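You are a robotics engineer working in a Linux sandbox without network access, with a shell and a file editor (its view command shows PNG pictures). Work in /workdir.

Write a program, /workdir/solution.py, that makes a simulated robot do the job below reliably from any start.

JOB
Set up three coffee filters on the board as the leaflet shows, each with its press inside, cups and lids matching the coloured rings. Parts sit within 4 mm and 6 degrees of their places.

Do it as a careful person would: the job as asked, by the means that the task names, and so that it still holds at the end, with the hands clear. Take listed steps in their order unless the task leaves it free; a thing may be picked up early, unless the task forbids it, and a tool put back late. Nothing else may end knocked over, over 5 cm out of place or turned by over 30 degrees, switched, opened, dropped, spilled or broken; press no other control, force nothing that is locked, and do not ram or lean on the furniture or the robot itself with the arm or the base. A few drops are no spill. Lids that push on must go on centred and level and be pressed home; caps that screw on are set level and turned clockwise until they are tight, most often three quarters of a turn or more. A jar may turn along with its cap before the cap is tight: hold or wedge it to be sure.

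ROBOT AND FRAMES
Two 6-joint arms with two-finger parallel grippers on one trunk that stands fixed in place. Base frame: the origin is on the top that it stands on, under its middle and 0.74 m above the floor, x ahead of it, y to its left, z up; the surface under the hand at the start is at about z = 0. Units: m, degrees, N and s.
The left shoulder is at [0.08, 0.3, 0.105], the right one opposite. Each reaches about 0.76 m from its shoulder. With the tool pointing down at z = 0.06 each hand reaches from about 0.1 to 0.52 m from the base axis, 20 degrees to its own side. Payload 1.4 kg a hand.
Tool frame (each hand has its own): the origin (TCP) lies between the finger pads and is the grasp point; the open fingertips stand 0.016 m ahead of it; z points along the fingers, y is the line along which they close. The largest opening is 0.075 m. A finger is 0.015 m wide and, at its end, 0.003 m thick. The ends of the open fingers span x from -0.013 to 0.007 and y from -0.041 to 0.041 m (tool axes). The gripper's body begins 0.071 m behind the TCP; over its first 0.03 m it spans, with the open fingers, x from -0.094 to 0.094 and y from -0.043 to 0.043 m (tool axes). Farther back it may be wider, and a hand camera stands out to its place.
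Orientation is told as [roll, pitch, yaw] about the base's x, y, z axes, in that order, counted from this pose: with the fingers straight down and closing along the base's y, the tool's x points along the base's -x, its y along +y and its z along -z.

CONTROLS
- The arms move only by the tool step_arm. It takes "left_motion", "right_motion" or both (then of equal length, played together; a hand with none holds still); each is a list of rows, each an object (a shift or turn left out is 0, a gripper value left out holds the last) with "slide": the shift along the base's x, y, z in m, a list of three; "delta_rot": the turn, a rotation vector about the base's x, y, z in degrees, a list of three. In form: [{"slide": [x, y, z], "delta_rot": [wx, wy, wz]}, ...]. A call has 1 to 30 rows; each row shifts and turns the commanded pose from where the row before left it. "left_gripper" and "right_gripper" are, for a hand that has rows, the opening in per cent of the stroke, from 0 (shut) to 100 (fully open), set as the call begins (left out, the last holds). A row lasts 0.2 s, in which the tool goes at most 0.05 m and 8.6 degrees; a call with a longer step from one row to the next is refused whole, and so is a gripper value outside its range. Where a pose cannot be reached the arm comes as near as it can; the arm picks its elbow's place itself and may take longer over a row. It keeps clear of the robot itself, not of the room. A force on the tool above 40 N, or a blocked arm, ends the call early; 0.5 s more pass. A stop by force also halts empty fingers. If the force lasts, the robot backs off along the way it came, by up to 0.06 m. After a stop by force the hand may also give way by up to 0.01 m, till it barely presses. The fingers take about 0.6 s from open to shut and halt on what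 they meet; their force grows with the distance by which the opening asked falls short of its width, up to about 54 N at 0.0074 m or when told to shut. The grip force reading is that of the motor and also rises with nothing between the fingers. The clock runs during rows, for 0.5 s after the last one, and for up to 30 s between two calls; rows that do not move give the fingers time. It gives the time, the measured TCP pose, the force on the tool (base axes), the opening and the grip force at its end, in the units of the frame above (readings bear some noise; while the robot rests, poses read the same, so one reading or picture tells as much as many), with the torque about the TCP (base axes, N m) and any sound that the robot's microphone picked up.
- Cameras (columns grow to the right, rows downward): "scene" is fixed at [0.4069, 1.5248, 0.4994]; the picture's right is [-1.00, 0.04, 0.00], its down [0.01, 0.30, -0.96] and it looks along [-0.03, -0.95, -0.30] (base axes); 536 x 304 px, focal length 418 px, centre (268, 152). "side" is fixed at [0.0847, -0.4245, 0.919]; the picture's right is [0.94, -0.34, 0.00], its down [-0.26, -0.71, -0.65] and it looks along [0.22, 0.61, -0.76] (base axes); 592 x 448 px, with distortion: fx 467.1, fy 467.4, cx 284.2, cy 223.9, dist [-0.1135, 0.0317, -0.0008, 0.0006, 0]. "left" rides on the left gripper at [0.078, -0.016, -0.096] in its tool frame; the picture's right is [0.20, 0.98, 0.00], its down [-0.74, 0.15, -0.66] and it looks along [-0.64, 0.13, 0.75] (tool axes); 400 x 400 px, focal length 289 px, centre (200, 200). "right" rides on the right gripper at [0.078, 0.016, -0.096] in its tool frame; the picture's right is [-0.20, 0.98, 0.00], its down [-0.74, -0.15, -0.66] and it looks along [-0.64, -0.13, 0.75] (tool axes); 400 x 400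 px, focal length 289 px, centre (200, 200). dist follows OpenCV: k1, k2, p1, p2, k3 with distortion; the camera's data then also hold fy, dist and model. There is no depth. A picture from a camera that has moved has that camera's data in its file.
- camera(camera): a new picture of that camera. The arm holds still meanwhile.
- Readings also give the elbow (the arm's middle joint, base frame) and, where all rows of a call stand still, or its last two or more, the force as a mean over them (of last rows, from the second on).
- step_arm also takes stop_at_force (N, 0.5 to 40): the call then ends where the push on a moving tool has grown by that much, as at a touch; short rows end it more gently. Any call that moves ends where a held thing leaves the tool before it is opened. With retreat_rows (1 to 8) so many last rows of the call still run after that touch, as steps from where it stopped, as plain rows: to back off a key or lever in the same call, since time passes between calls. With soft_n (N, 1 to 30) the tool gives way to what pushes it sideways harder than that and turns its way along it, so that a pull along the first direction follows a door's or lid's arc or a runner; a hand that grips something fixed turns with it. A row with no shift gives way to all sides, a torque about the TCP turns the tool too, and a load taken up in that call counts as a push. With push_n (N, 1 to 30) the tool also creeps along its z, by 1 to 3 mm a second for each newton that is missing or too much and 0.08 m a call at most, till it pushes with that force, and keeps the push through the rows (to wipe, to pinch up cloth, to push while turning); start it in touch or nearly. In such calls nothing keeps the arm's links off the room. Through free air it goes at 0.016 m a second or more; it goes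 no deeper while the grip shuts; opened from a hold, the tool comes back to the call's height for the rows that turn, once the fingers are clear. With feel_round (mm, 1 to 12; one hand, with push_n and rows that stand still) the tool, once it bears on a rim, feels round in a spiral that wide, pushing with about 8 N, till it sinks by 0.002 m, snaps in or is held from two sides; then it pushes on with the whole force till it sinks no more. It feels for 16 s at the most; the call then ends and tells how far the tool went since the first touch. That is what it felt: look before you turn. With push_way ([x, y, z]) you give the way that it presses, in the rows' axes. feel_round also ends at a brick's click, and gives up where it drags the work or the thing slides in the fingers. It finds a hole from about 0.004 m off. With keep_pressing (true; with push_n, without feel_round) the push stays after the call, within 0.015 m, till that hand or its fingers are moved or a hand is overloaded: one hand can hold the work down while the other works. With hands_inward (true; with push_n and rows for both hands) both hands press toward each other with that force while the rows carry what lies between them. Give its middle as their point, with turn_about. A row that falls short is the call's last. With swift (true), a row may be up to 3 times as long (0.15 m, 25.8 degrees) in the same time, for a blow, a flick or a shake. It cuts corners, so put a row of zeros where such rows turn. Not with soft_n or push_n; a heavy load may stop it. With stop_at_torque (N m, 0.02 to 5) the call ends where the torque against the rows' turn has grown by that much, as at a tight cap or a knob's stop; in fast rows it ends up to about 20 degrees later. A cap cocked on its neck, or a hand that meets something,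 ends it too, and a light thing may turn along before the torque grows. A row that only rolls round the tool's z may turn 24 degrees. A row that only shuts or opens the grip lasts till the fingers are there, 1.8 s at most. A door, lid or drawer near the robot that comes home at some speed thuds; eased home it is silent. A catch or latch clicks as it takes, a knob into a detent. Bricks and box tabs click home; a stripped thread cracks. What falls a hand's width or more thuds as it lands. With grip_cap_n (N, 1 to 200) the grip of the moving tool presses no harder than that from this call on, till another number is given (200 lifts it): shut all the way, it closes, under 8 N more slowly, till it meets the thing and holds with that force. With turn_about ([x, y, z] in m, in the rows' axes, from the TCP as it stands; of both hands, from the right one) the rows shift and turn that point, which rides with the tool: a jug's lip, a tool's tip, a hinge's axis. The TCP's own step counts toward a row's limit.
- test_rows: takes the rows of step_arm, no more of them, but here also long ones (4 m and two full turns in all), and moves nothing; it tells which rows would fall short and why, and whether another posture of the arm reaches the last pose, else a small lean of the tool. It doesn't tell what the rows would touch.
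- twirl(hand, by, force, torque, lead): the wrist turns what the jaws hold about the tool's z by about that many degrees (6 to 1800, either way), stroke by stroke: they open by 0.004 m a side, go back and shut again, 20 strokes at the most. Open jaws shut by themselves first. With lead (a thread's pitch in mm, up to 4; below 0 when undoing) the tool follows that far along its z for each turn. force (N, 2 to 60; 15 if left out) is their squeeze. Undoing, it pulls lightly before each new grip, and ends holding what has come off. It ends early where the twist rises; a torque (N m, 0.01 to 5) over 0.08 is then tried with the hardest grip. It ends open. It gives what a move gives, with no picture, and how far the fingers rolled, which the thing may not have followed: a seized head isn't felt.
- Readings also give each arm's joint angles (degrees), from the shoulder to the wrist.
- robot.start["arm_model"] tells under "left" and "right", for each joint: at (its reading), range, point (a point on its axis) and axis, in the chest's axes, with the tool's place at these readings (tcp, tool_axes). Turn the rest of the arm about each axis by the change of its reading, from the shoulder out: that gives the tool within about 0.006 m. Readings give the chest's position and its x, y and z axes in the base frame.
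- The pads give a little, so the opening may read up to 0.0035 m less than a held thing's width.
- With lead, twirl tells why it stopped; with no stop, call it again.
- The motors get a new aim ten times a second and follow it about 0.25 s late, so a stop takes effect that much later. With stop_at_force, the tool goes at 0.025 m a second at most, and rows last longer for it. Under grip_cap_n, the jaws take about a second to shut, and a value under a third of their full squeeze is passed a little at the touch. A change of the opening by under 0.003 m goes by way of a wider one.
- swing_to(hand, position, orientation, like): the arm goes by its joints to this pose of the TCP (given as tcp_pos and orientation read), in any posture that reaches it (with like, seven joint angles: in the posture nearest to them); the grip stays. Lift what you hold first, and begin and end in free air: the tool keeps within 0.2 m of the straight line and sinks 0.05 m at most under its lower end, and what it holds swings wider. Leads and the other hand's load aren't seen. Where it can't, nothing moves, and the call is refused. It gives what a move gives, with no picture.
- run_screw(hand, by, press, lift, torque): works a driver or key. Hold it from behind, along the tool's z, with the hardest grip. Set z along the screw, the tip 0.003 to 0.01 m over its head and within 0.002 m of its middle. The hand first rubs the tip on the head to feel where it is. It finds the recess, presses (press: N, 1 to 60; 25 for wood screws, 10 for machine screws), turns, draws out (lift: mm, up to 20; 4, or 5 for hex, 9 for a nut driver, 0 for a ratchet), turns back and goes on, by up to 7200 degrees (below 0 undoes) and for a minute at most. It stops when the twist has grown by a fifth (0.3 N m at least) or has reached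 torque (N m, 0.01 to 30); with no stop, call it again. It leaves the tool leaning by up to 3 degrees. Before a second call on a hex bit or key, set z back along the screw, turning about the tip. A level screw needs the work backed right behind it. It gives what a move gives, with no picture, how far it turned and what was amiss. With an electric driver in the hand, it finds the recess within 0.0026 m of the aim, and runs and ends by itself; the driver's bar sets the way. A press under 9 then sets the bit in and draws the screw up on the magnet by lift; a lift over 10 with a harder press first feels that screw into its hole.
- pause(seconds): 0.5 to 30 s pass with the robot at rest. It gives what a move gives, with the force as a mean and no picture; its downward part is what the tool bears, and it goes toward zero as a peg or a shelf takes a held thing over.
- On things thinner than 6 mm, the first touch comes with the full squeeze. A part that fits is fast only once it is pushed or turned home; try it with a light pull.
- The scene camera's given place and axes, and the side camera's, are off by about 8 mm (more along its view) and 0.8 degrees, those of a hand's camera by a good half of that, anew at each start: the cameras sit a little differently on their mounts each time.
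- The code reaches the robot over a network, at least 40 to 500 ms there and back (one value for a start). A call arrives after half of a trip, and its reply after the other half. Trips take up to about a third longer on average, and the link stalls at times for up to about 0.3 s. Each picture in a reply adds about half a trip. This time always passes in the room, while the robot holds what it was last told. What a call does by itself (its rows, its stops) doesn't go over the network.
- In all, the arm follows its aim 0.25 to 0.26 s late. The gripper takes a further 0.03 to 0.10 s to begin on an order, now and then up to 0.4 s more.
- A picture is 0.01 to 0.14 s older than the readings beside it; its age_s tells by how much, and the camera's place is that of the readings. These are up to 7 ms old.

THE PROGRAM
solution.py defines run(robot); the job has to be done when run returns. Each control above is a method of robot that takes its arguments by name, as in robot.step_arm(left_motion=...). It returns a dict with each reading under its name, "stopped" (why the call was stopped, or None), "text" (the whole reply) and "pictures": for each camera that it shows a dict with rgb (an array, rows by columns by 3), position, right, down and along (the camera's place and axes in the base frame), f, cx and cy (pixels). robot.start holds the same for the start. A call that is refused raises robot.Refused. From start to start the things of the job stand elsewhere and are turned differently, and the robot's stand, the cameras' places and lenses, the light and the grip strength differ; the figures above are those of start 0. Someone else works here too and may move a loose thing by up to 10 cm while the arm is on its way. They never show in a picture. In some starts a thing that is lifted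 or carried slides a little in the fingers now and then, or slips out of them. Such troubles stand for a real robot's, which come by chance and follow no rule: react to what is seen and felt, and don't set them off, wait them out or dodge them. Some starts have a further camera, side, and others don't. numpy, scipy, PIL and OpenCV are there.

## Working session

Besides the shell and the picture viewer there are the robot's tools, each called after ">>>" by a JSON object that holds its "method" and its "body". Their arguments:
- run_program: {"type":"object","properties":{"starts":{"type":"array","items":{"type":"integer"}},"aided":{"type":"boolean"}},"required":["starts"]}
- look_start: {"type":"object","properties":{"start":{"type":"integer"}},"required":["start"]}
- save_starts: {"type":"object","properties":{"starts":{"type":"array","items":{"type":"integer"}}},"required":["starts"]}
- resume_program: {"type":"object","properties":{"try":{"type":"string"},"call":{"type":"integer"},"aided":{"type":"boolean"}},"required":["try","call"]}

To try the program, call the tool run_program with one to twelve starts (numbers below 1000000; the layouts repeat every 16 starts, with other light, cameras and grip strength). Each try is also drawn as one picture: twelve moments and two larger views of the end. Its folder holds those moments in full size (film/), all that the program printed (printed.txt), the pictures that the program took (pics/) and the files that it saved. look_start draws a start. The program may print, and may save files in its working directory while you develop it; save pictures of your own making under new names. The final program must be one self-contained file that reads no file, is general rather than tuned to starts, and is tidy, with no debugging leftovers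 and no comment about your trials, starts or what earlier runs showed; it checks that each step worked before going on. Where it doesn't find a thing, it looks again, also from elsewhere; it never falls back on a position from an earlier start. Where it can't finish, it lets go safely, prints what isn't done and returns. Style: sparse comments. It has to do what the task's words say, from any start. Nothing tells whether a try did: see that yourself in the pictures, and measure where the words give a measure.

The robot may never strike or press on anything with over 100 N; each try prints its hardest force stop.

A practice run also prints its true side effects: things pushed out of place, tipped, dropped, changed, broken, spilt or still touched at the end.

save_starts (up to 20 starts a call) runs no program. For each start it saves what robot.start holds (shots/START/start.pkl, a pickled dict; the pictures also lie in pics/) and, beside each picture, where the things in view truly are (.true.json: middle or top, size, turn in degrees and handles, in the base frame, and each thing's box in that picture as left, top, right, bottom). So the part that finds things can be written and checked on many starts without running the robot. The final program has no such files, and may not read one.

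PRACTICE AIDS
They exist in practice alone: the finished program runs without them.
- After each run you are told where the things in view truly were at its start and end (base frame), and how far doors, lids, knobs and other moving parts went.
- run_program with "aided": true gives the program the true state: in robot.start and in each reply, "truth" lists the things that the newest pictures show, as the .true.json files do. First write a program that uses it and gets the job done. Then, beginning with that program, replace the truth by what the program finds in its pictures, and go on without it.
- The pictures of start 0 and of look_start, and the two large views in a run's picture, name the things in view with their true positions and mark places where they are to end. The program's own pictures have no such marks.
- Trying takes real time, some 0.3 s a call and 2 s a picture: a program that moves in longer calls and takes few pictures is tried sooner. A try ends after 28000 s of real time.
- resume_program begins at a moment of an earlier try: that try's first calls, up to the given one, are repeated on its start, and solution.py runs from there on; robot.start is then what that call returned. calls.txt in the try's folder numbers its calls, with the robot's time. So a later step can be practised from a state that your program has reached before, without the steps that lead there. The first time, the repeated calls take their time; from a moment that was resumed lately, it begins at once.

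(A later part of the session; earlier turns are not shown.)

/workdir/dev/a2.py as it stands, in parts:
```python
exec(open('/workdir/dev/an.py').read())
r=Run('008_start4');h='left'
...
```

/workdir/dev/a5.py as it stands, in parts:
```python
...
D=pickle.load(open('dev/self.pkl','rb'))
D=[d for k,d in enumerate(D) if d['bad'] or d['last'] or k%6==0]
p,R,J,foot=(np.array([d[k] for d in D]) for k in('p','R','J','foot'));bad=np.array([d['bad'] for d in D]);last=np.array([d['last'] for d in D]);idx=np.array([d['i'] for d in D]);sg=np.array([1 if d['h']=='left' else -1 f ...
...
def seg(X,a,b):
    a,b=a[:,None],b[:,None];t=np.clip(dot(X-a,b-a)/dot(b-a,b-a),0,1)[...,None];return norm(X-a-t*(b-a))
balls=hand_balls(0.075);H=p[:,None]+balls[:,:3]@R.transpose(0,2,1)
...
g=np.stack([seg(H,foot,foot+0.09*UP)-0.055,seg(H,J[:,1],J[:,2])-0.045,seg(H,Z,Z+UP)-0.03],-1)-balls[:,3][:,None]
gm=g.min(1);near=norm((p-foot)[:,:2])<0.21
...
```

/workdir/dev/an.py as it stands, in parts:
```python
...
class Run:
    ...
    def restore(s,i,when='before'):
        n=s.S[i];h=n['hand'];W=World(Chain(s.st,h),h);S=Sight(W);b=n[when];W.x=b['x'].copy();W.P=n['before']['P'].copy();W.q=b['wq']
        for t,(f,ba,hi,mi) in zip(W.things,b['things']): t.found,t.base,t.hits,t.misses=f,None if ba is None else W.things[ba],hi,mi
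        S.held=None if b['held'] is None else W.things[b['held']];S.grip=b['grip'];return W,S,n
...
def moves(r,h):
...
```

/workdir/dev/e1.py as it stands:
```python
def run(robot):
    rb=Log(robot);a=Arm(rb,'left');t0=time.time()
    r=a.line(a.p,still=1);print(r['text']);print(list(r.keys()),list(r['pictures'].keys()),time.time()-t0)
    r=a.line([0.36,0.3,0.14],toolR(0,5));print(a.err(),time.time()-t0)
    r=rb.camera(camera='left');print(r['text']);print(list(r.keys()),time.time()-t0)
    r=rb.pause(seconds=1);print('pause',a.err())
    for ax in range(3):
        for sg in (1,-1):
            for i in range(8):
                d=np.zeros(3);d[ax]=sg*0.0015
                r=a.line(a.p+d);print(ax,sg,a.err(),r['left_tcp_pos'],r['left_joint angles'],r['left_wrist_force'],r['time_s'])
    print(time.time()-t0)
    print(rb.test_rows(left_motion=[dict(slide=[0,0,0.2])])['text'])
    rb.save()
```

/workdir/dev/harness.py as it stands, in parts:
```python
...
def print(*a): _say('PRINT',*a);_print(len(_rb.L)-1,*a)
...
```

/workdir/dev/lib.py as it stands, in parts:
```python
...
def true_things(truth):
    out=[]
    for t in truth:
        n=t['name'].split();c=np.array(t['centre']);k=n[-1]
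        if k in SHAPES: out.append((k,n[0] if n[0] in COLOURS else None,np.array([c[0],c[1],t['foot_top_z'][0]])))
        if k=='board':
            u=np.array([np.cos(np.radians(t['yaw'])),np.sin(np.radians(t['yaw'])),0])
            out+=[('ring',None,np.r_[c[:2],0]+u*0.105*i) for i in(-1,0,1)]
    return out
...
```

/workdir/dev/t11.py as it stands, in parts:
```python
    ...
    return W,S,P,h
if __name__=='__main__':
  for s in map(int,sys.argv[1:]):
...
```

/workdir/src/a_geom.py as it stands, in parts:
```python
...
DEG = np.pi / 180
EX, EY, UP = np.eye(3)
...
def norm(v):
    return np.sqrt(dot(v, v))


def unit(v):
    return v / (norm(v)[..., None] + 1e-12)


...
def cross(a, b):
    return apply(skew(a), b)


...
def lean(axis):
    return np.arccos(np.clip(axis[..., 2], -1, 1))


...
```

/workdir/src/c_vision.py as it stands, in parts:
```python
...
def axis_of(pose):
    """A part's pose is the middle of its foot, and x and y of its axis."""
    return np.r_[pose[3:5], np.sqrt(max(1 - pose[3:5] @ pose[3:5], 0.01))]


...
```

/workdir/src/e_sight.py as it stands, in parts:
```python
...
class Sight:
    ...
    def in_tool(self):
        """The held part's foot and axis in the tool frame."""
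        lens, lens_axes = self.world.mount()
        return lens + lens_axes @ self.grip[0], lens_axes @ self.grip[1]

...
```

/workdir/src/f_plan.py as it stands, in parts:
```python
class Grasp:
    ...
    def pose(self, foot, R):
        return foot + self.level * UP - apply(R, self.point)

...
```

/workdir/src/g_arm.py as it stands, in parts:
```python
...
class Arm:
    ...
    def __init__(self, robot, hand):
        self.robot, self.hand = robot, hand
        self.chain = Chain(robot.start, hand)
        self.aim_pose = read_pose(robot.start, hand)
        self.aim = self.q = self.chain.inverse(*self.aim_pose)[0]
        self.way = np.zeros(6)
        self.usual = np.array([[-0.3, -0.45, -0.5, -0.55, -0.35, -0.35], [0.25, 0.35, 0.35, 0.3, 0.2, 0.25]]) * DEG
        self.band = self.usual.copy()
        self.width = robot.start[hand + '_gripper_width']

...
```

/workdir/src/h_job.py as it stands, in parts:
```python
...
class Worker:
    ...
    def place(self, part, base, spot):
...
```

View /workdir/view/a.png

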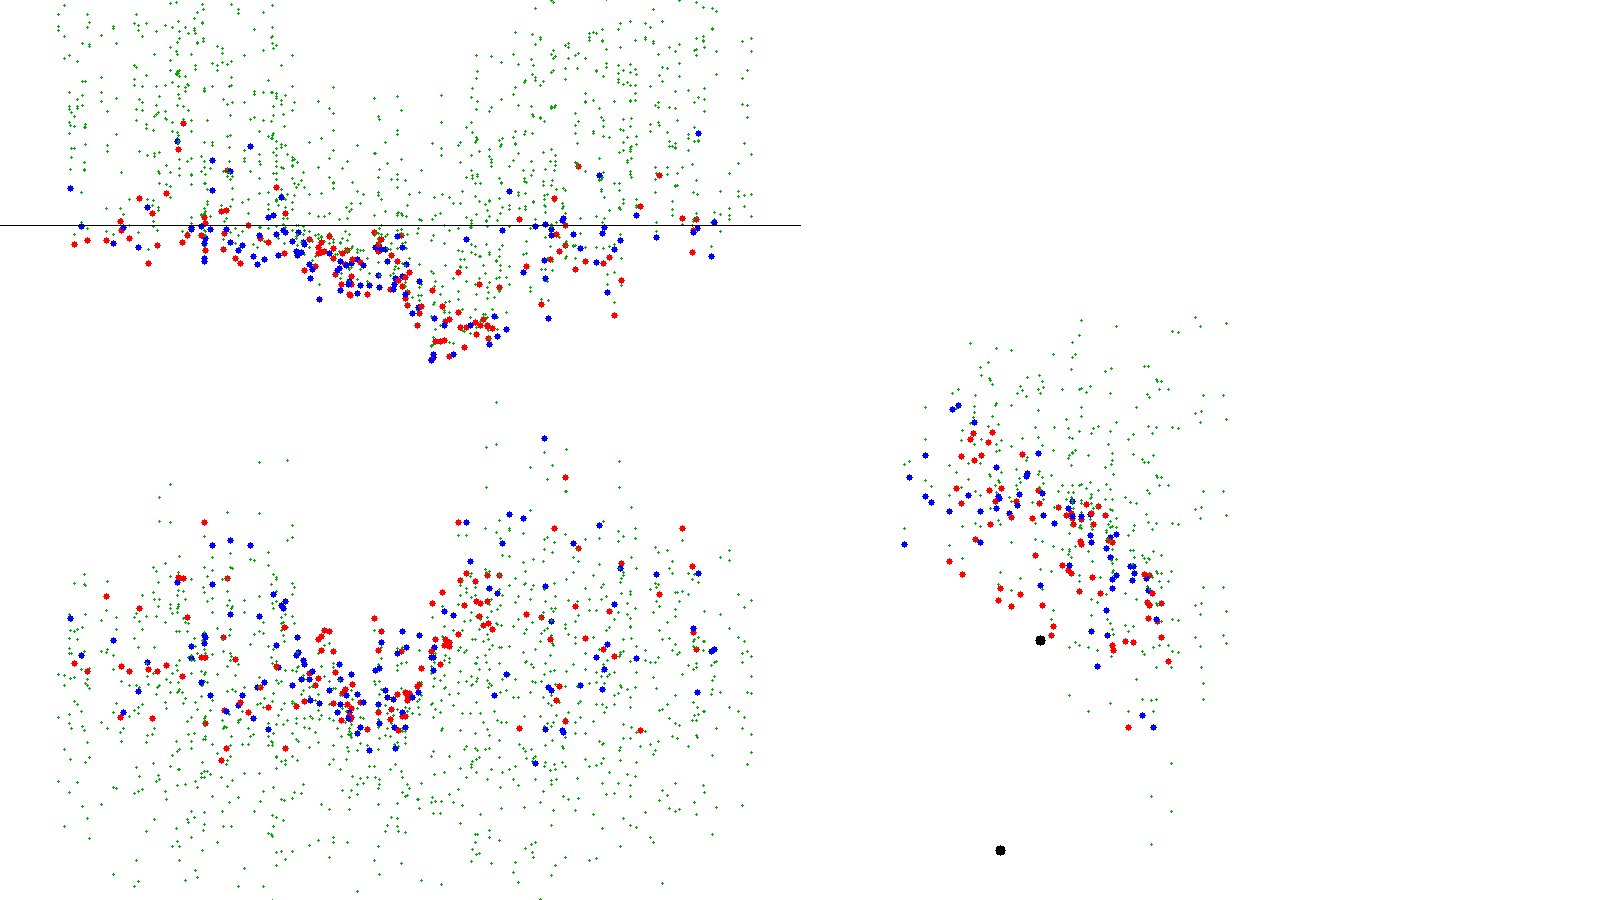

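```bash
cd /workdir && cat > dev/a7.py <<'E'
exec(open('/workdir/dev/a5.py').read().split('# free fit')[0].split('for nm,sel')[0])
q=np.array([d['q'] for d in D])/DEG
x=gm.min(1)
for i in sorted(np.nonzero(bad&(x>0.002))[0],key=lambda i:(near[i],q[i,5])):
    k=np.argmin(g[i].min(1))
    print(D[i]['h'][0],q[i].round(),'p',(p[i]*1000).round(),'r %.0f'%(norm((p-foot)[i,:2])*1000),(gm[i]*1000).round(),(balls[k,:3]*1000).round())
E
python dev/a7.py | sed 's/\. / /g; s/  */ /g'
```

```text
r [ 70 -4 133 46 35 -83.] p [ 41 -32 58.] r 269 [123 112 14.] [ -5 -39 15.]
l [ 84 -6 136 45 76 -69.] p [83 76 10.] r 225 [98 88 7.] [-78 20 -82.]
l [ 83 -14 144 40 63 -69.] p [48 90 10.] r 211 [76 67 5.] [-78 55 -82.]
l [-61 -25 152 25 62 -43.] p [209 466 18.] r 223 [ 47 53 378.] [ 88 -18 -107.]
l [ 80 -32 155 18 65 -27.] p [49 58 42.] r 242 [40 43 30.] [-78 -20 -82.]
r [101 -37 156 14 89 -1.] p [ 8 -57 50.] r 248 [36 36 17.] [-78 -20 -82.]
r [ 88 -22 150 26 90 -0.] p [ 67 -86 10.] r 214 [15 14 3.] [-78 55 -82.]
l [ 69 -28 152 18 92 2.] p [152 72 34.] r 246 [36 35 65.] [ 88 18 -107.]
l [ 93 -40 158 13 101 9.] p [72 51 58.] r 249 [34 36 8.] [-78 -55 -82.]
r [ 75 -25 152 25 101 20.] p [133 -97 10.] r 216 [15 19 62.] [ 88 -18 -107.]
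l [ 61 -42 157 26 111 24.] p [197 137 42.] r 213 [ 7 12 123.] [ 88 18 -107.]
l [122 -24 119 51 117 34.] p [-31 47 170.] r 269 [108 91 2.] [-78 20 -82.]
r [117 -17 109 71 109 46.] p [-23 -83 170.] r 232 [128 94 3.] [-78 20 -82.]
l [ 98 -6 139 46 133 88.] p [111 74 18.] r 232 [92 84 14.] [-12 -55 -82.]
r [ 90 -2 135 48 125 92.] p [117 -72 10.] r 235 [102 93 4.] [ 88 18 -107.]
l [ 97 -5 135 57 136 100.] p [123 87 34.] r 222 [85 76 14.] [ -44 0 -190.]
r [ -78 -18 145 65 53 -110.] p [ 154 -418 26.] r 151 [ 22 12 342.] [-12 55 -82.]
r [ 89 -25 135 77 67 -108.] p [ 34 -159 74.] r 144 [39 26 60.] [-45 55 -82.]
l [ 89 -17 146 55 52 -96.] p [ -4 140 18.] r 172 [36 28 37.] [-12 -55 -82.]
l [ 65 -21 144 59 54 -94.] p [ 70 131 34.] r 170 [35 24 59.] [-12 -55 -82.]
r [ 75 -23 150 52 47 -88.] p [ 21 -132 26.] r 173 [30 22 39.] [-12 55 -82.]
l [ 59 -26 146 59 83 -87.] p [153 188 26.] r 146 [ 20 9 118.] [-12 -55 -82.]
r [ 58 -32 140 70 69 -84.] p [ 115 -172 66.] r 139 [ 19 6 106.] [ 7 52 -62.]
l [-46 -37 133 83 80 -83.] p [126 390 106.] r 111 [ 17 4 292.] [ 7 -42 -15.]
l [119 -30 139 70 85 -78.] p [ 18 170 66.] r 136 [23 10 71.] [ 7 -52 -62.]
r [ 91 -27 154 47 54 -77.] p [ -6 -150 10.] r 164 [24 18 46.] [-12 55 -82.]
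r [-70 -31 150 50 43 -74.] p [ 199 -419 50.] r 183 [ 37 28 350.] [-12 55 -82.]
l [-51 -36 150 53 37 -74.] p [236 349 66.] r 182 [ 34 25 317.] [-12 -55 -82.]
l [-64 -32 150 48 39 -72.] p [223 401 58.] r 192 [ 43 34 346.] [-12 -55 -82.]
l [ 19 -41 157 49 56 -65.] p [167 200 18.] r 146 [ 7 2 168.] [-12 -55 -82.]
r [ 86 -28 138 68 86 -65.] p [ 98 -166 66.] r 140 [25 11 56.] [ 7 52 -62.]
r [ 40 -34 154 44 58 -63.] p [ 145 -157 18.] r 167 [ 28 22 131.] [-12 55 -82.]
r [ 73 -38 149 54 62 -63.] p [ 58 -147 42.] r 153 [20 12 69.] [-12 55 -82.]
l [ 29 -38 127 85 81 -60.] p [156 259 130.] r 104 [ 18 4 173.] [ 7 -39 15.]
l [114 -37 129 83 83 -58.] p [ 33 197 122.] r 106 [17 5 87.] [ 7 -39 15.]
l [ 73 -36 150 50 65 -57.] p [ 71 142 34.] r 158 [26 18 76.] [-12 -55 -82.]
r [ 45 -39 155 45 59 -56.] p [ 131 -152 26.] r 164 [ 18 20 122.] [ 88 18 -107.]
r [ 97 -30 153 39 61 -56.] p [ -10 -132 18.] r 182 [37 38 26.] [-78 -55 -82.]
r [-42 -39 154 37 50 -50.] p [ 248 -362 50.] r 198 [ 26 30 325.] [ 88 18 -107.]
r [ 26 -45 131 82 79 -44.] p [ 142 -258 122.] r 92 [ 16 3 170.] [ 7 42 -15.]
r [-36 -34 148 56 81 -42.] p [ 163 -379 34.] r 130 [ 4 3 310.] [ 88 18 -107.]
l [ 84 -30 139 65 84 -41.] p [ 87 169 66.] r 134 [26 12 76.] [ 7 -52 -62.]
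l [ 75 -33 157 26 61 -41.] p [57 92 18.] r 208 [27 40 56.] [ 88 -18 -107.]
r [ 58 -23 147 50 85 -40.] p [ 148 -182 18.] r 147 [ 13 9 103.] [ 88 18 -107.]
l [106 -43 129 84 82 -38.] p [ 40 214 130.] r 89 [15 4 89.] [ 7 -39 15.]
r [ 83 -24 151 29 73 -34.] p [ 60 -91 10.] r 209 [27 29 33.] [ 88 18 -107.]
r [ 86 -15 144 35 87 -11.] p [ 72 -94 10.] r 206 [15 7 4.] [-78 55 -82.]
r [ 84 -48 158 31 127 37.] p [ 158 -122 58.] r 203 [11 18 86.] [ 88 -18 -107.]
l [ 45 -38 156 46 111 52.] p [181 220 10.] r 145 [ 9 12 140.] [ 88 18 -107.]
l [113 -40 158 40 121 52.] p [ 50 133 18.] r 167 [11 23 45.] [ 88 18 -107.]
r [ 78 -37 131 81 97 55.] p [ 67 -194 114.] r 107 [ 17 2 102.] [ 7 -42 -15.]
l [ 94 -34 154 45 118 60.] p [ 93 142 18.] r 162 [27 20 66.] [-12 55 -82.]
r [101 -36 157 44 128 66.] p [ 101 -141 18.] r 164 [21 16 69.] [-12 -55 -82.]
r [ 68 -22 142 59 94 79.] p [ 92 -142 34.] r 161 [37 24 56.] [-12 -55 -82.]
r [ 79 -33 140 69 110 79.] p [ 102 -169 66.] r 138 [17 3 94.] [ 7 -52 -62.]
l [ 28 -37 131 85 95 80.] p [141 225 114.] r 110 [ 17 6 117.] [-18 40 0.]
l [-58 -23 148 54 99 87.] p [154 421 10.] r 153 [ 25 17 347.] [-12 55 -82.]
r [-32 -37 131 86 106 90.] p [ 151 -361 114.] r 110 [ 16 3 270.] [ 7 -42 -15.]
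r [122 -28 148 60 134 90.] p [ 59 -140 42.] r 160 [18 8 50.] [-12 -55 -82.]
l [112 -24 150 57 138 93.] p [ 95 136 34.] r 167 [22 14 58.] [-12 55 -82.]
l [105 -29 156 56 143 94.] p [133 162 26.] r 156 [ 4 2 89.] [-12 55 -82.]
r [ 99 -14 151 51 144 99.] p [ 143 -138 18.] r 182 [34 30 71.] [-12 -55 -82.]
```

```bash
cd /workdir && cat > dev/a8.py <<'E'
exec(open('/workdir/dev/a5.py').read().split('# free fit')[0].split('for nm,sel')[0])
own=(gm[:,2]>0.045)&((gm.min(1)<0.05)|bad)
p,R,J,foot,bad,edge,sg=(a[own] for a in (p,R,J,foot,bad,edge,sg));print(len(p),edge.sum())
out=unit((J[:,1]-foot)*[1,1,0]);side=cross(np.broadcast_to(UP,out.shape),out);u=unit(J[:,2]-J[:,1]);n=cross(side,u)
F1=np.stack([out,side,np.broadcast_to(UP,out.shape)],-1);F2=np.stack([n,side,u],-1)
def gaps(v,K):
    B=v[:4*K].reshape(K,4);o=v[4*K:]
    H=p[:,None]+B[:,:3]@R.transpose(0,2,1)
    g=np.stack([seg(H,foot,foot+o[0]*UP)-o[1],seg(H,J[:,1]+F1@o[2:5],J[:,1]+F1@o[5:8])-o[8],seg(H,J[:,1]+F2@o[9:12],J[:,1]+F2@o[12:15])-o[15]],-1)-B[:,3][:,None]
    return g
b0=np.array([0.088,0.018,-0.107,0.02, 0.088,-0.018,-0.107,0.02, -0.0445,0,-0.13,0.045, -0.012,0.06,-0.082,0.02, -0.012,-0.06,-0.082,0.02, 0,0.04,0.0,0.01,0,-0.04,0.0,0.01, -0.078,0.055,-0.082,0.02,-0.078,-0.055,-0.082,0.02,0,0.05,-0.05,0.015,0,-0.05,-0.05,0.015]);K=11
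v0=np.r_[b0,0.07,0.055, 0,-0.02,0,0,0.02,0,0.04, 0,0,0,0,0,0.26,0.03]
rng=np.random.default_rng(0);best=None
for trial in range(4):
    v=v0+rng.normal(0,0.008*(trial>0),len(v0))
    for T in (0.006,0.002):
        def res(v):
            g=gaps(v,K).reshape(len(p),-1);m=g.min(1);x=m-T*np.log(np.exp(-(g-m[:,None])/T).sum(1))
            return np.r_[np.where(bad,np.maximum(x+0.001,0),np.minimum(x-0.001,0))/0.002,np.where(edge,np.minimum(x+0.008,0),0)/0.004,(v-v0)/0.02]
        s=least_squares(res,v,loss='soft_l1',x_scale=0.01,max_nfev=30);v=s.x
    print(s.cost)
    if best is None or s.cost<best[0]: best=s.cost,v
v=best[1];print((v[:4*K].reshape(K,4)*1000),v[4*K:]*1000);g=gaps(v,K);x=g.min((1,2))*1000
print('edge',np.percentile(x[edge],[0,5,25,50,75,95,99,100]),'ok',np.percentile(x[~bad],[0,1,5,25]),'bad',np.sort(x[bad])[-10:])
import collections
print(collections.Counter((int(np.argmin(g[i].min(0))),int(np.argmin(g[i].min(1)))) for i in np.nonzero(edge)[0]).most_common(20))
E
time python dev/a8.py
```

```text
1544 260
329.6098846771317
251.11719284946406
467.89460888297424
564.731880114113
[[   5.5   -1.6 -135.1   17. ]
 [ -26.6    2.1 -162.    19.4]
 [ -38.2   11.5 -127.2   19.1]
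 [ -41.4    0.9 -177.7   19.5]
 [ -13.9    1.5 -137.5   16.3]
 [  -0.9   11.  -131.7   14.4]
 [ -28.6   -3.9  -95.5   14.8]
 [ -49.3   50.5  -96.9   23.3]
 [ -67.2  -41.7  -81.4   18.3]
 [  -7.6   56.7  -52.4    8.5]
 [  -6.4  -53.8  -36.7    6.8]] [100.8  66.7 183.3  -7.4  19.5 112.6  17.8 131.2 -16.8 134.3   0.1  -4.3 156.3   9.3 258.  -10.9]
edge [-5.5 -3.8 -1.1  0.3  2.   3.9  5.4  7.7] ok [-13.   -2.3  -0.7   2.1] bad [4.3 4.5 4.5 4.9 4.9 5.1 5.3 5.6 7.3 7.7]
[((2, 4), 44), ((2, 0), 40), ((2, 1), 31), ((2, 3), 24), ((2, 6), 19), ((0, 10), 18), ((2, 2), 17), ((0, 9), 16), ((2, 5), 16), ((1, 7), 9), ((1, 2), 7), ((1, 1), 6), ((1, 3), 3), ((1, 8), 3), ((0, 5), 2), ((1, 6), 2), ((0, 7), 2), ((0, 0), 1)]
real	1m49.966s
user	2m8.114s
sys	0m0.431s
```

```bash
cd /workdir && cat > dev/a9.py <<'E'
exec(open('/workdir/dev/a8.py').read().split('def gaps')[0])
import collections
def gaps(v,K):
    B=v[:4*K].reshape(K,4);o=v[4*K:]
    H=p[:,None]+B[:,:3]@R.transpose(0,2,1)
    return np.stack([seg(H,foot,foot+o[0]*UP)-o[1],seg(H,J[:,1]+F2@np.r_[o[2],0,o[3]],J[:,1]+F2@np.r_[o[4],0,0.26])-0.04],-1)-B[:,3][:,None]
rng=np.random.default_rng(0)
for b0 in ([-0.02,0,-0.13,0.09, 0,0,-0.03,0.05],[-0.02,0,-0.13,0.09, 0,0,-0.03,0.05,0.06,0,-0.1,0.04],[-0.04,0,-0.15,0.07,0,0,-0.1,0.07, 0,0.04,-0.03,0.02,0,-0.04,-0.03,0.02],[-0.04,0,-0.15,0.07,0.06,0,-0.1,0.04, 0,0.04,-0.03,0.02,0,-0.04,-0.03,0.02,-0.05,0.05,-0.09,0.04,-0.05,-0.05,-0.09,0.04]):
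  K=len(b0)//4;v0=np.r_[b0,0.09,0.06,0,0,0];best=None
  for trial in range(4):
    v=v0+rng.normal(0,0.012*(trial>0),len(v0))
    for T in (0.006,0.001):
        def res(v):
            g=gaps(v,K).reshape(len(p),-1);m=g.min(1);x=m-T*np.log(np.exp(-(g-m[:,None])/T).sum(1))
            return np.r_[np.where(bad,np.maximum(x+0.001,0),np.minimum(x-0.001,0))/0.002,np.where(edge,np.minimum(x+0.008,0),0)/0.004,(v-v0)/0.02]
        s=least_squares(res,v,loss='soft_l1',x_scale=0.01,max_nfev=30);v=s.x
    if best is None or s.cost<best[0]: best=s.cost,v
  v=best[1];print(best[0],(v[:4*K].reshape(K,4)*1000),v[4*K:]*1000);g=gaps(v,K);x=g.min((1,2))*1000
  print('edge',np.percentile(x[edge],[0,5,25,50,75,95,99,100]),'ok',np.percentile(x[~bad],[0,1,5,25]))
  print(collections.Counter((int(np.argmin(g[i].min(0))),int(np.argmin(g[i].min(1)))) for i in np.nonzero(edge)[0]).most_common(20))
E
time python dev/a9.py
```

```text
1544 260
290.36120840133657 [[ -43.9   -0.  -233.9  225.1]
 [  15.4  101.2  -82.7  115.8]] [ 61.6 -83.7 -17.9 258.2 -17.3]
edge [-2.5 -1.3 -0.3  0.5  1.7  7.  12.9 15.4] ok [-2.7 -1.7 -0.8  0.7]
[((1, 0), 258), ((0, 1), 2)]
290.14959350565624 [[ -44.     0.  -232.   230.3]
 [  -0.    -0.   -30.    50. ]
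 [  21.8   -1.5 -259.3  162.8]] [ 60.5 -89.  -28.9 253.5 -23.2]
edge [-2.5 -1.1 -0.3  0.4  2.   6.6 11.8 14.4] ok [-4.4 -1.9 -0.7  0.8]
[((1, 0), 235), ((1, 2), 25)]
285.92249081967026 [[ -44.     0.  -231.9  230.3]
 [  10.3   -0.4 -255.4  174.5]
 [  -0.    40.   -30.    20. ]
 [  -0.   -40.   -30.    20. ]] [ 58.2 -87.1 -29.2 253.2 -23.1]
edge [-2.4 -1.1 -0.3  0.4  2.1  6.5 11.8 14.4] ok [-4.4 -1.9 -0.7  0.8]
[((1, 0), 227), ((1, 1), 33)]
371.3332376408577 [[ -71.1    0.5 -160.6  -17.4]
 [ -13.    -1.8 -152.1  -32.4]
 [ -33.    12.2 -146.5  -36.7]
 [ -34.8   -3.5 -129.   -36.5]
 [ -40.2    1.8 -155.1  -37.3]
 [ -37.7   -7.4 -154.8  -37.1]] [ 90.   60.  144.  -15.6 194.3]
edge [-8.1 -3.5 -0.7  0.8  2.2  5.3 10.  25. ] ok [-7.8 -4.3 -1.6  1. ]
[((1, 1), 89), ((1, 0), 55), ((1, 3), 42), ((1, 4), 41), ((1, 5), 24), ((1, 2), 9)]
real	1m8.250s
user	2m1.885s
sys	0m0.392s
```

```bash
cd /workdir && cat > dev/a9.py <<'E'
exec(open('/workdir/dev/a8.py').read().split('def gaps')[0])
import collections
def gaps(v,K):
    B=v[:4*K].reshape(K,4);o=v[4*K:]
    H=p[:,None]+B[:,:3]@R.transpose(0,2,1)
    return np.stack([seg(H,foot,foot+o[0]*UP)-o[1],seg(H,J[:,1]+F1@o[2:5],J[:,1]+F1@o[5:8])-o[8],seg(H,J[:,1]+F2@o[9:12],J[:,1]+F2@o[12:15])-o[15]],-1)-B[:,3][:,None]
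rng=np.random.default_rng(1)
b0=[0.08,0,-0.1,0.025, -0.0445,0,-0.13,0.04, -0.02,0.06,-0.085,0.025,-0.02,-0.06,-0.085,0.025, 0,0.045,-0.02,0.012,0,-0.045,-0.02,0.012, -0.07,0.06,-0.085,0.025,-0.07,-0.06,-0.085,0.025]
K=len(b0)//4;v0=np.r_[b0,0.06,0.05, 0,-0.02,0,0,0.02,0,0.04, 0,0,0,0,0,0.26,0.03];best=None
lo=v0-0.035;hi=v0+0.035;rad=np.r_[np.arange(K)*4+3,4*K+1,4*K+8,4*K+15];lo[rad]=np.maximum(lo[rad],0.005)
for trial in range(6):
    v=np.clip(v0+rng.normal(0,0.012*(trial>0),len(v0)),lo+1e-4,hi-1e-4)
    for T in (0.006,0.001):
        def res(v):
            g=gaps(v,K).reshape(len(p),-1);m=g.min(1);x=m-T*np.log(np.exp(-(g-m[:,None])/T).sum(1))
            return np.r_[np.where(bad,np.maximum(x+0.001,0),np.minimum(x-0.001,0))/0.002,np.where(edge,np.minimum(x+0.008,0),0)/0.004,(v-v0)/0.03]
        s=least_squares(res,v,loss='soft_l1',x_scale=0.01,max_nfev=25,bounds=(lo,hi));v=s.x
    if best is None or s.cost<best[0]: best=s.cost,v
v=best[1];print(best[0],(v[:4*K].reshape(K,4)*1000),v[4*K:]*1000);g=gaps(v,K);x=g.min((1,2))*1000
print('edge',np.percentile(x[edge],[0,5,25,50,75,95,99,100]),'ok',np.percentile(x[~bad],[0,1,5,25]))
print(collections.Counter((int(np.argmin(g[i].min(0))),int(np.argmin(g[i].min(1)))) for i in np.nonzero(edge)[0]).most_common(20))
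E
time python dev/a9.py
```

```text
1544 260
729.706129190939 [[  79.5  -10.1 -103.6   19.2]
 [ -49.1   -2.4 -140.9   35.9]
 [  12.6   53.5 -102.9   11.1]
 [  11.3  -56.4  -80.5    5. ]
 [  -1.    35.1  -53.    28.5]
 [ -20.5  -10.    -1.6   35.3]
 [ -60.7   88.   -59.6   27.6]
 [ -35.   -34.8  -59.3   40.4]] [ 52.7  37.8  34.7  -6.  -35.   13.9 -10.7  35.   19.   35.   -6.2 -30.6  -2.5 -35.  236.8  11.8]
edge [-17.7 -12.4  -4.2  -0.4   4.6  19.8  28.9  48.9] ok [-15.1  -9.3  -3.1   6.4]
[((1, 0), 77), ((2, 0), 52), ((2, 5), 24), ((2, 4), 24), ((1, 4), 19), ((1, 3), 16), ((2, 3), 10), ((2, 2), 10), ((1, 7), 9), ((1, 2), 9), ((2, 7), 6), ((1, 6), 3), ((2, 1), 1)]
real	1m30.037s
user	1m54.671s
sys	0m0.224s
```

```bash
cd /workdir && awk '$1>=275 && $1<=325' runs/008_start3/notes.txt; echo; awk '$1>=120 && $1<=166' runs/008_start5/notes.txt; cat > dev/a10.py <<'E'
exec(open('/workdir/dev/an.py').read())
def trace(name,a,b,who,base):
    r=Run(name);h=r.S[max(r.S)]['hand'];M={m[0]:m for m in moves(r,h)}
    for i in range(a,b):
        n,k,rep=r.L[i]
        if i in M: _,C,q,q2,rep=M[i];print(i,'  move',len(C)-1,'aim',C[-1]-C[0],'got',q2-q,'w %.1f'%(rep[h+'_gripper_width']*1000),np.array(rep[h+'_wrist_force']))
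        elif i in r.S:
            W,S,s=r.restore(i,'after');t=[t for t in W.things if str(t)==who][0];T={x['name']:x for x in rep['truth']}
            tr=[x for x in rep['truth'] if x['name'].replace('filter ','').replace('milk ','')==who][0];tb=[x for x in rep['truth'] if x['name'].replace('filter ','').replace('milk ','')==base]
            tb=min(tb,key=lambda x:norm(np.array(x['centre'])-tr['centre']));eb=min([t for t in W.things if str(t)==base],key=lambda b:norm(W.place(b)-W.place(t)))
            print(i,s['caller'][1],'est rel',(W.place(t)-W.place(eb))*1000,'true rel',(np.r_[tr['centre'][:2],tr['foot_top_z'][0]]-np.r_[tb['centre'][:2],tb['foot_top_z'][0]])*1000,'tilt',tr['tilt'],'%.1f'%(lean(axis_of(W.pose(t)))/DEG),S.in_tool()[0]*1000 if S.held else '',[(f[0],round(float(f[1]),2),f[4]) for f in s['fits'] if f[0] in (who,base)][:2])
if __name__=='__main__':
    a=sys.argv;trace(a[1],int(a[2]),int(a[3]),a[4],a[5])
E
python dev/a10.py 008_start3 283 299 'gold lid' 'gold cup';  python dev/a10.py 008_start5 128 148 'gold cup' glass
```

```text
276 t505 grasp gold lid [0.7, 0.9, -0.5]
288 t529 hover gold lid [0.5, -0.6, 1.8] True
290 t531 hover gold lid [-0.1, -0.4, 0.4] True
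291 t531 hover gold lid [-0.0, -0.3, 0.8] True
295 t537 down gold lid [5.1, -1.2, 6.1] True
298 t540 down gold lid [5.0, -1.1, 5.3] True
306 t552 hover gold lid [1.4, 0.3, 1.1] True
309 t555 hover gold lid [0.4, 0.4, 1.2] True
314 t561 hover gold lid [-0.6, -0.8, -0.1] True
316 t563 hover gold lid [-0.4, -0.7, -0.1] True
317 t563 hover gold lid [-0.4, -0.6, -0.1] True
320 t567 down gold lid [0.9, 0.2, 0.8] True
324 t574 left gold lid [0.8, 0.3, 0.5] True 1.0

130 t238 hover gold cup [0.1, 0.4, -1.4] True
132 t239 hover gold cup [0.0, 0.6, 1.4] True
134 t241 hover gold cup [0.4, 0.3, 1.4] True
139 t245 hover gold cup [-0.0, -0.1, 1.3] True
140 t245 hover gold cup [-0.1, 0.2, 1.3] True
144 t249 down gold cup [4.6, 1.5, 6.2] True
147 t252 down gold cup [6.0, 1.9, 5.9] True
155 t261 hover gold cup [-1.4, -0.9, -2.3] True
157 t262 hover gold cup [-0.6, 0.0, -0.7] True
158 t262 hover gold cup [-0.6, 0.1, -0.8] True
162 t267 down gold cup [0.5, -0.0, 1.4] True
166 t272 left gold cup [0.5, 0.1, 0.5] True 0.8
283   move 7 aim [ 0.7 -1.5  4.  -3.   1.2  1.1] got [ 0.6 -0.5  4.  -2.8  0.7  0.8] w 14.0 [ 2.8 -1.1  0.5]
284 line_up est rel [-0.3 -0.4 60.6] true rel [ 1. -1. 59.] tilt 2 1.0 [ 8.9 -0.1 31.3] [('gold lid', 0.95, True), ('gold cup', 0.92, True)]
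285   move 2 aim [-0.3 -0.2 -1.2  0.5 -0.2 -0.1] got [-0.3 -0.4  0.  -0.2 -0.2 -0.1] w 14.0 [-0.2 -0.3 -1.3]
286   move 2 aim [-0.2 -0.2  1.3 -0.2 -0.2 -0.1] got [-0.1 -0.3  0.6 -0.1 -0.   0.2] w 14.0 [ 2.7 -0.7  0.8]
287   move 2 aim [-0.1  0.4 -1.  -0.1 -0.   0.2] got [-0.2  0.1 -0.7  0.  -0.  -0.1] w 14.0 [-1.   0.6 -0.7]
288   move 2 aim [ 0.1  0.1  0.9  0.  -0.  -0.1] got [ 0.1 -0.1  0.8 -0.2  0.1  0.1] w 14.0 [-1.4  0.  -1.4]
289 line_up est rel [-0.5  0.6 61.2] true rel [ 1.  0. 60.] tilt 1 0.5 [ 9.  -0.1 31.2] [('gold lid', 0.93, True), ('gold cup', 0.88, True)]
290   move 2 aim [ 0.1 -0.7 -0.5 -0.2  0.1  0.1] got [-0.1 -0.2 -0.  -0.2 -0.1 -0. ] w 14.0 [ 0.9 -1.1 -0.5]
291 line_up est rel [ 0.   0.5 62.2] true rel [ 1.  0. 61.] tilt 1 0.2 [ 9.  -0.1 31.2] [('gold lid', 0.94, True), ('gold cup', 0.91, True)]
292   move 7 aim [ 0.1 -0.4  3.4 -3.1 -0.1  0.3] got [ 0.2 -0.7  1.9 -2.4  0.   0.1] w 14.0 [ 2.2 -0.5  3.2]
293   move 2 aim [-0.1  0.9  0.7  0.5  0.  -0.3] got [-0.1 -0.3  0.5 -0.5  0.1 -0. ] w 14.0 [ 1.6 -0.1  6.1]
294   move 2 aim [ 0.2 -0.   0.9 -0.5  0.1 -0. ] got [ 0.2 -0.3  0.5 -1.1  0.1  0.1] w 14.0 [1.3 0.2 7.3]
295 lower est rel [ 4.4 -0.6 58.1] true rel [ 5. -1. 57.] tilt 2 2.8 [ 8.8 -0.1 31.4] [('gold lid', 0.94, True), ('gold cup', 0.88, True)]
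296   move 2 aim [-0.1 -0.7  0.8 -1.1  0.1  0.1] got [-0.2 -0.5  0.9 -1.1 -0.1 -0.1] w 14.0 [ 1.7 -0.5  6.9]
297   move 2 aim [-0.2 -1.4  1.1 -1.1 -0.1 -0.1] got [-0.  -0.9  1.1 -0.7  0.   0.1] w 14.0 [1.1 0.1 5.3]
298 lower est rel [ 4.3 -0.8 57.3] true rel [ 4.  0. 56.] tilt 3 4.3 [ 8.7 -0.  31.5] [('gold lid', 0.94, True), ('gold cup', 0.92, True)]
128 line_up est rel [-0.6  0.8 76.7] true rel [ 0.  1. 76.] tilt 0 0.6 [15.5 -0.1 41.1] [('gold cup', 0.94, True), ('glass', 0.83, True)]
129   move 2 aim [-0.1 -0.4 -0.5  0.4 -0.3 -0.3] got [-0.1 -1.1  0.2 -0.2 -0.1 -0. ] w 55.5 [ 2.2  0.1 -0.7]
130   move 2 aim [ 0.1  1.4  0.2 -0.2 -0.1 -0. ] got [-0.2  0.1  0.3 -0.2 -0.3 -0.1] w 55.5 [-1.2 -0.6  0.2]
131 line_up est rel [-0.4 -0.4 81.6] true rel [ 0.  0. 80.] tilt 1 0.5 [15.5 -0.1 41.1] [('gold cup', 0.93, True), ('glass', 0.78, True)]
132   move 2 aim [ 0.   0.2 -0.3 -0.2 -0.3 -0.1] got [ 0.2  0.6 -0.2  0.1  0.1  0.1] w 55.5 [-1.8  0.2 -0.8]
133 line_up est rel [-0.4 -0.4 78.3] true rel [ 0.  0. 77.] tilt 0 0.4 [15.4 -0.1 41.1] [('gold cup', 0.91, True), ('glass', 0.78, True)]
134   move 2 aim [ 0.1 -1.2 -0.1  0.1  0.1  0.1] got [ 0.  -0.1 -0.   0.1 -0.1  0. ] w 55.5 [-0.4  0.8 -1.1]
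135 line_up est rel [-0.8 -0.1 78.4] true rel [ 0.  0. 77.] tilt 0 0.5 [15.4 -0.1 41.1] [('gold cup', 0.92, True), ('glass', 0.75, True)]
136   move 2 aim [-0.1 -0.1 -0.1  0.1 -0.1  0. ] got [-0.  -0.5 -0.1 -0.2 -0.1 -0. ] w 55.5 [-1.3  0.5 -1.8]
137   move 2 aim [-0.   1.   1.2 -0.2 -0.1 -0. ] got [-0.1 -0.   1.4 -0.6 -0.2  0. ] w 55.5 [-2.2 -0.5 -0.9]
138   move 2 aim [-0.3 -1.4 -0.5 -0.6 -0.2  0. ] got [-0.  -0.  -0.5 -0.1  0.   0.1] w 55.5 [-1.2  0.  -2.7]
139   move 2 aim [-0.1 -0.3  0.2 -0.1  0.   0.1] got [-0.1  0.  -0.1  0.1  0.   0. ] w 55.5 [ 0.1  0.4 -1.7]
140 line_up est rel [-0.1 -0.1 78.7] true rel [ 0.  0. 77.] tilt 1 0.7 [15.5 -0.1 41.1] [('gold cup', 0.93, True), ('glass', 0.84, True)]
141   move 7 aim [ 0.4 -0.2  2.6 -2.7  0.   0. ] got [ 0.1 -0.6  1.9 -2.6  0.   0. ] w 55.5 [3.2 0.6 1.6]
142   move 2 aim [-0.1  1.5  0.7  0.3  0.   0. ] got [-0.1 -0.1  0.4 -0.7 -0.1  0. ] w 55.5 [-0.7  0.5  3.5]
143   move 2 aim [-0.1 -1.8  1.1 -0.7 -0.1  0. ] got [ 0.  -0.9  1.2 -0.8  0.   0. ] w 55.5 [1.  0.6 3. ]
144 lower est rel [ 4.4  1.6 74.7] true rel [ 4.  1. 71.] tilt 3 2.7 [15.4 -0.1 41.2] [('gold cup', 0.94, True), ('glass', 0.81, True)]
145   move 2 aim [ 0.   1.   1.  -0.8  0.   0. ] got [-0.1 -0.1  0.4 -1.  -0.2  0. ] w 55.5 [ 0.8 -0.2  6.7]
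146   move 2 aim [-0.3 -1.8  1.5 -1.  -0.2  0. ] got [-0.2 -1.2  1.8 -1.3 -0.2  0. ] w 55.5 [1.9 0.7 4.9]
147 lower est rel [ 5.7  2.  74.4] true rel [ 4.  0. 71.] tilt 5 4.3 [15.5 -0.1 41.1] [('gold cup', 0.93, True), ('glass', 0.85, True)]
```

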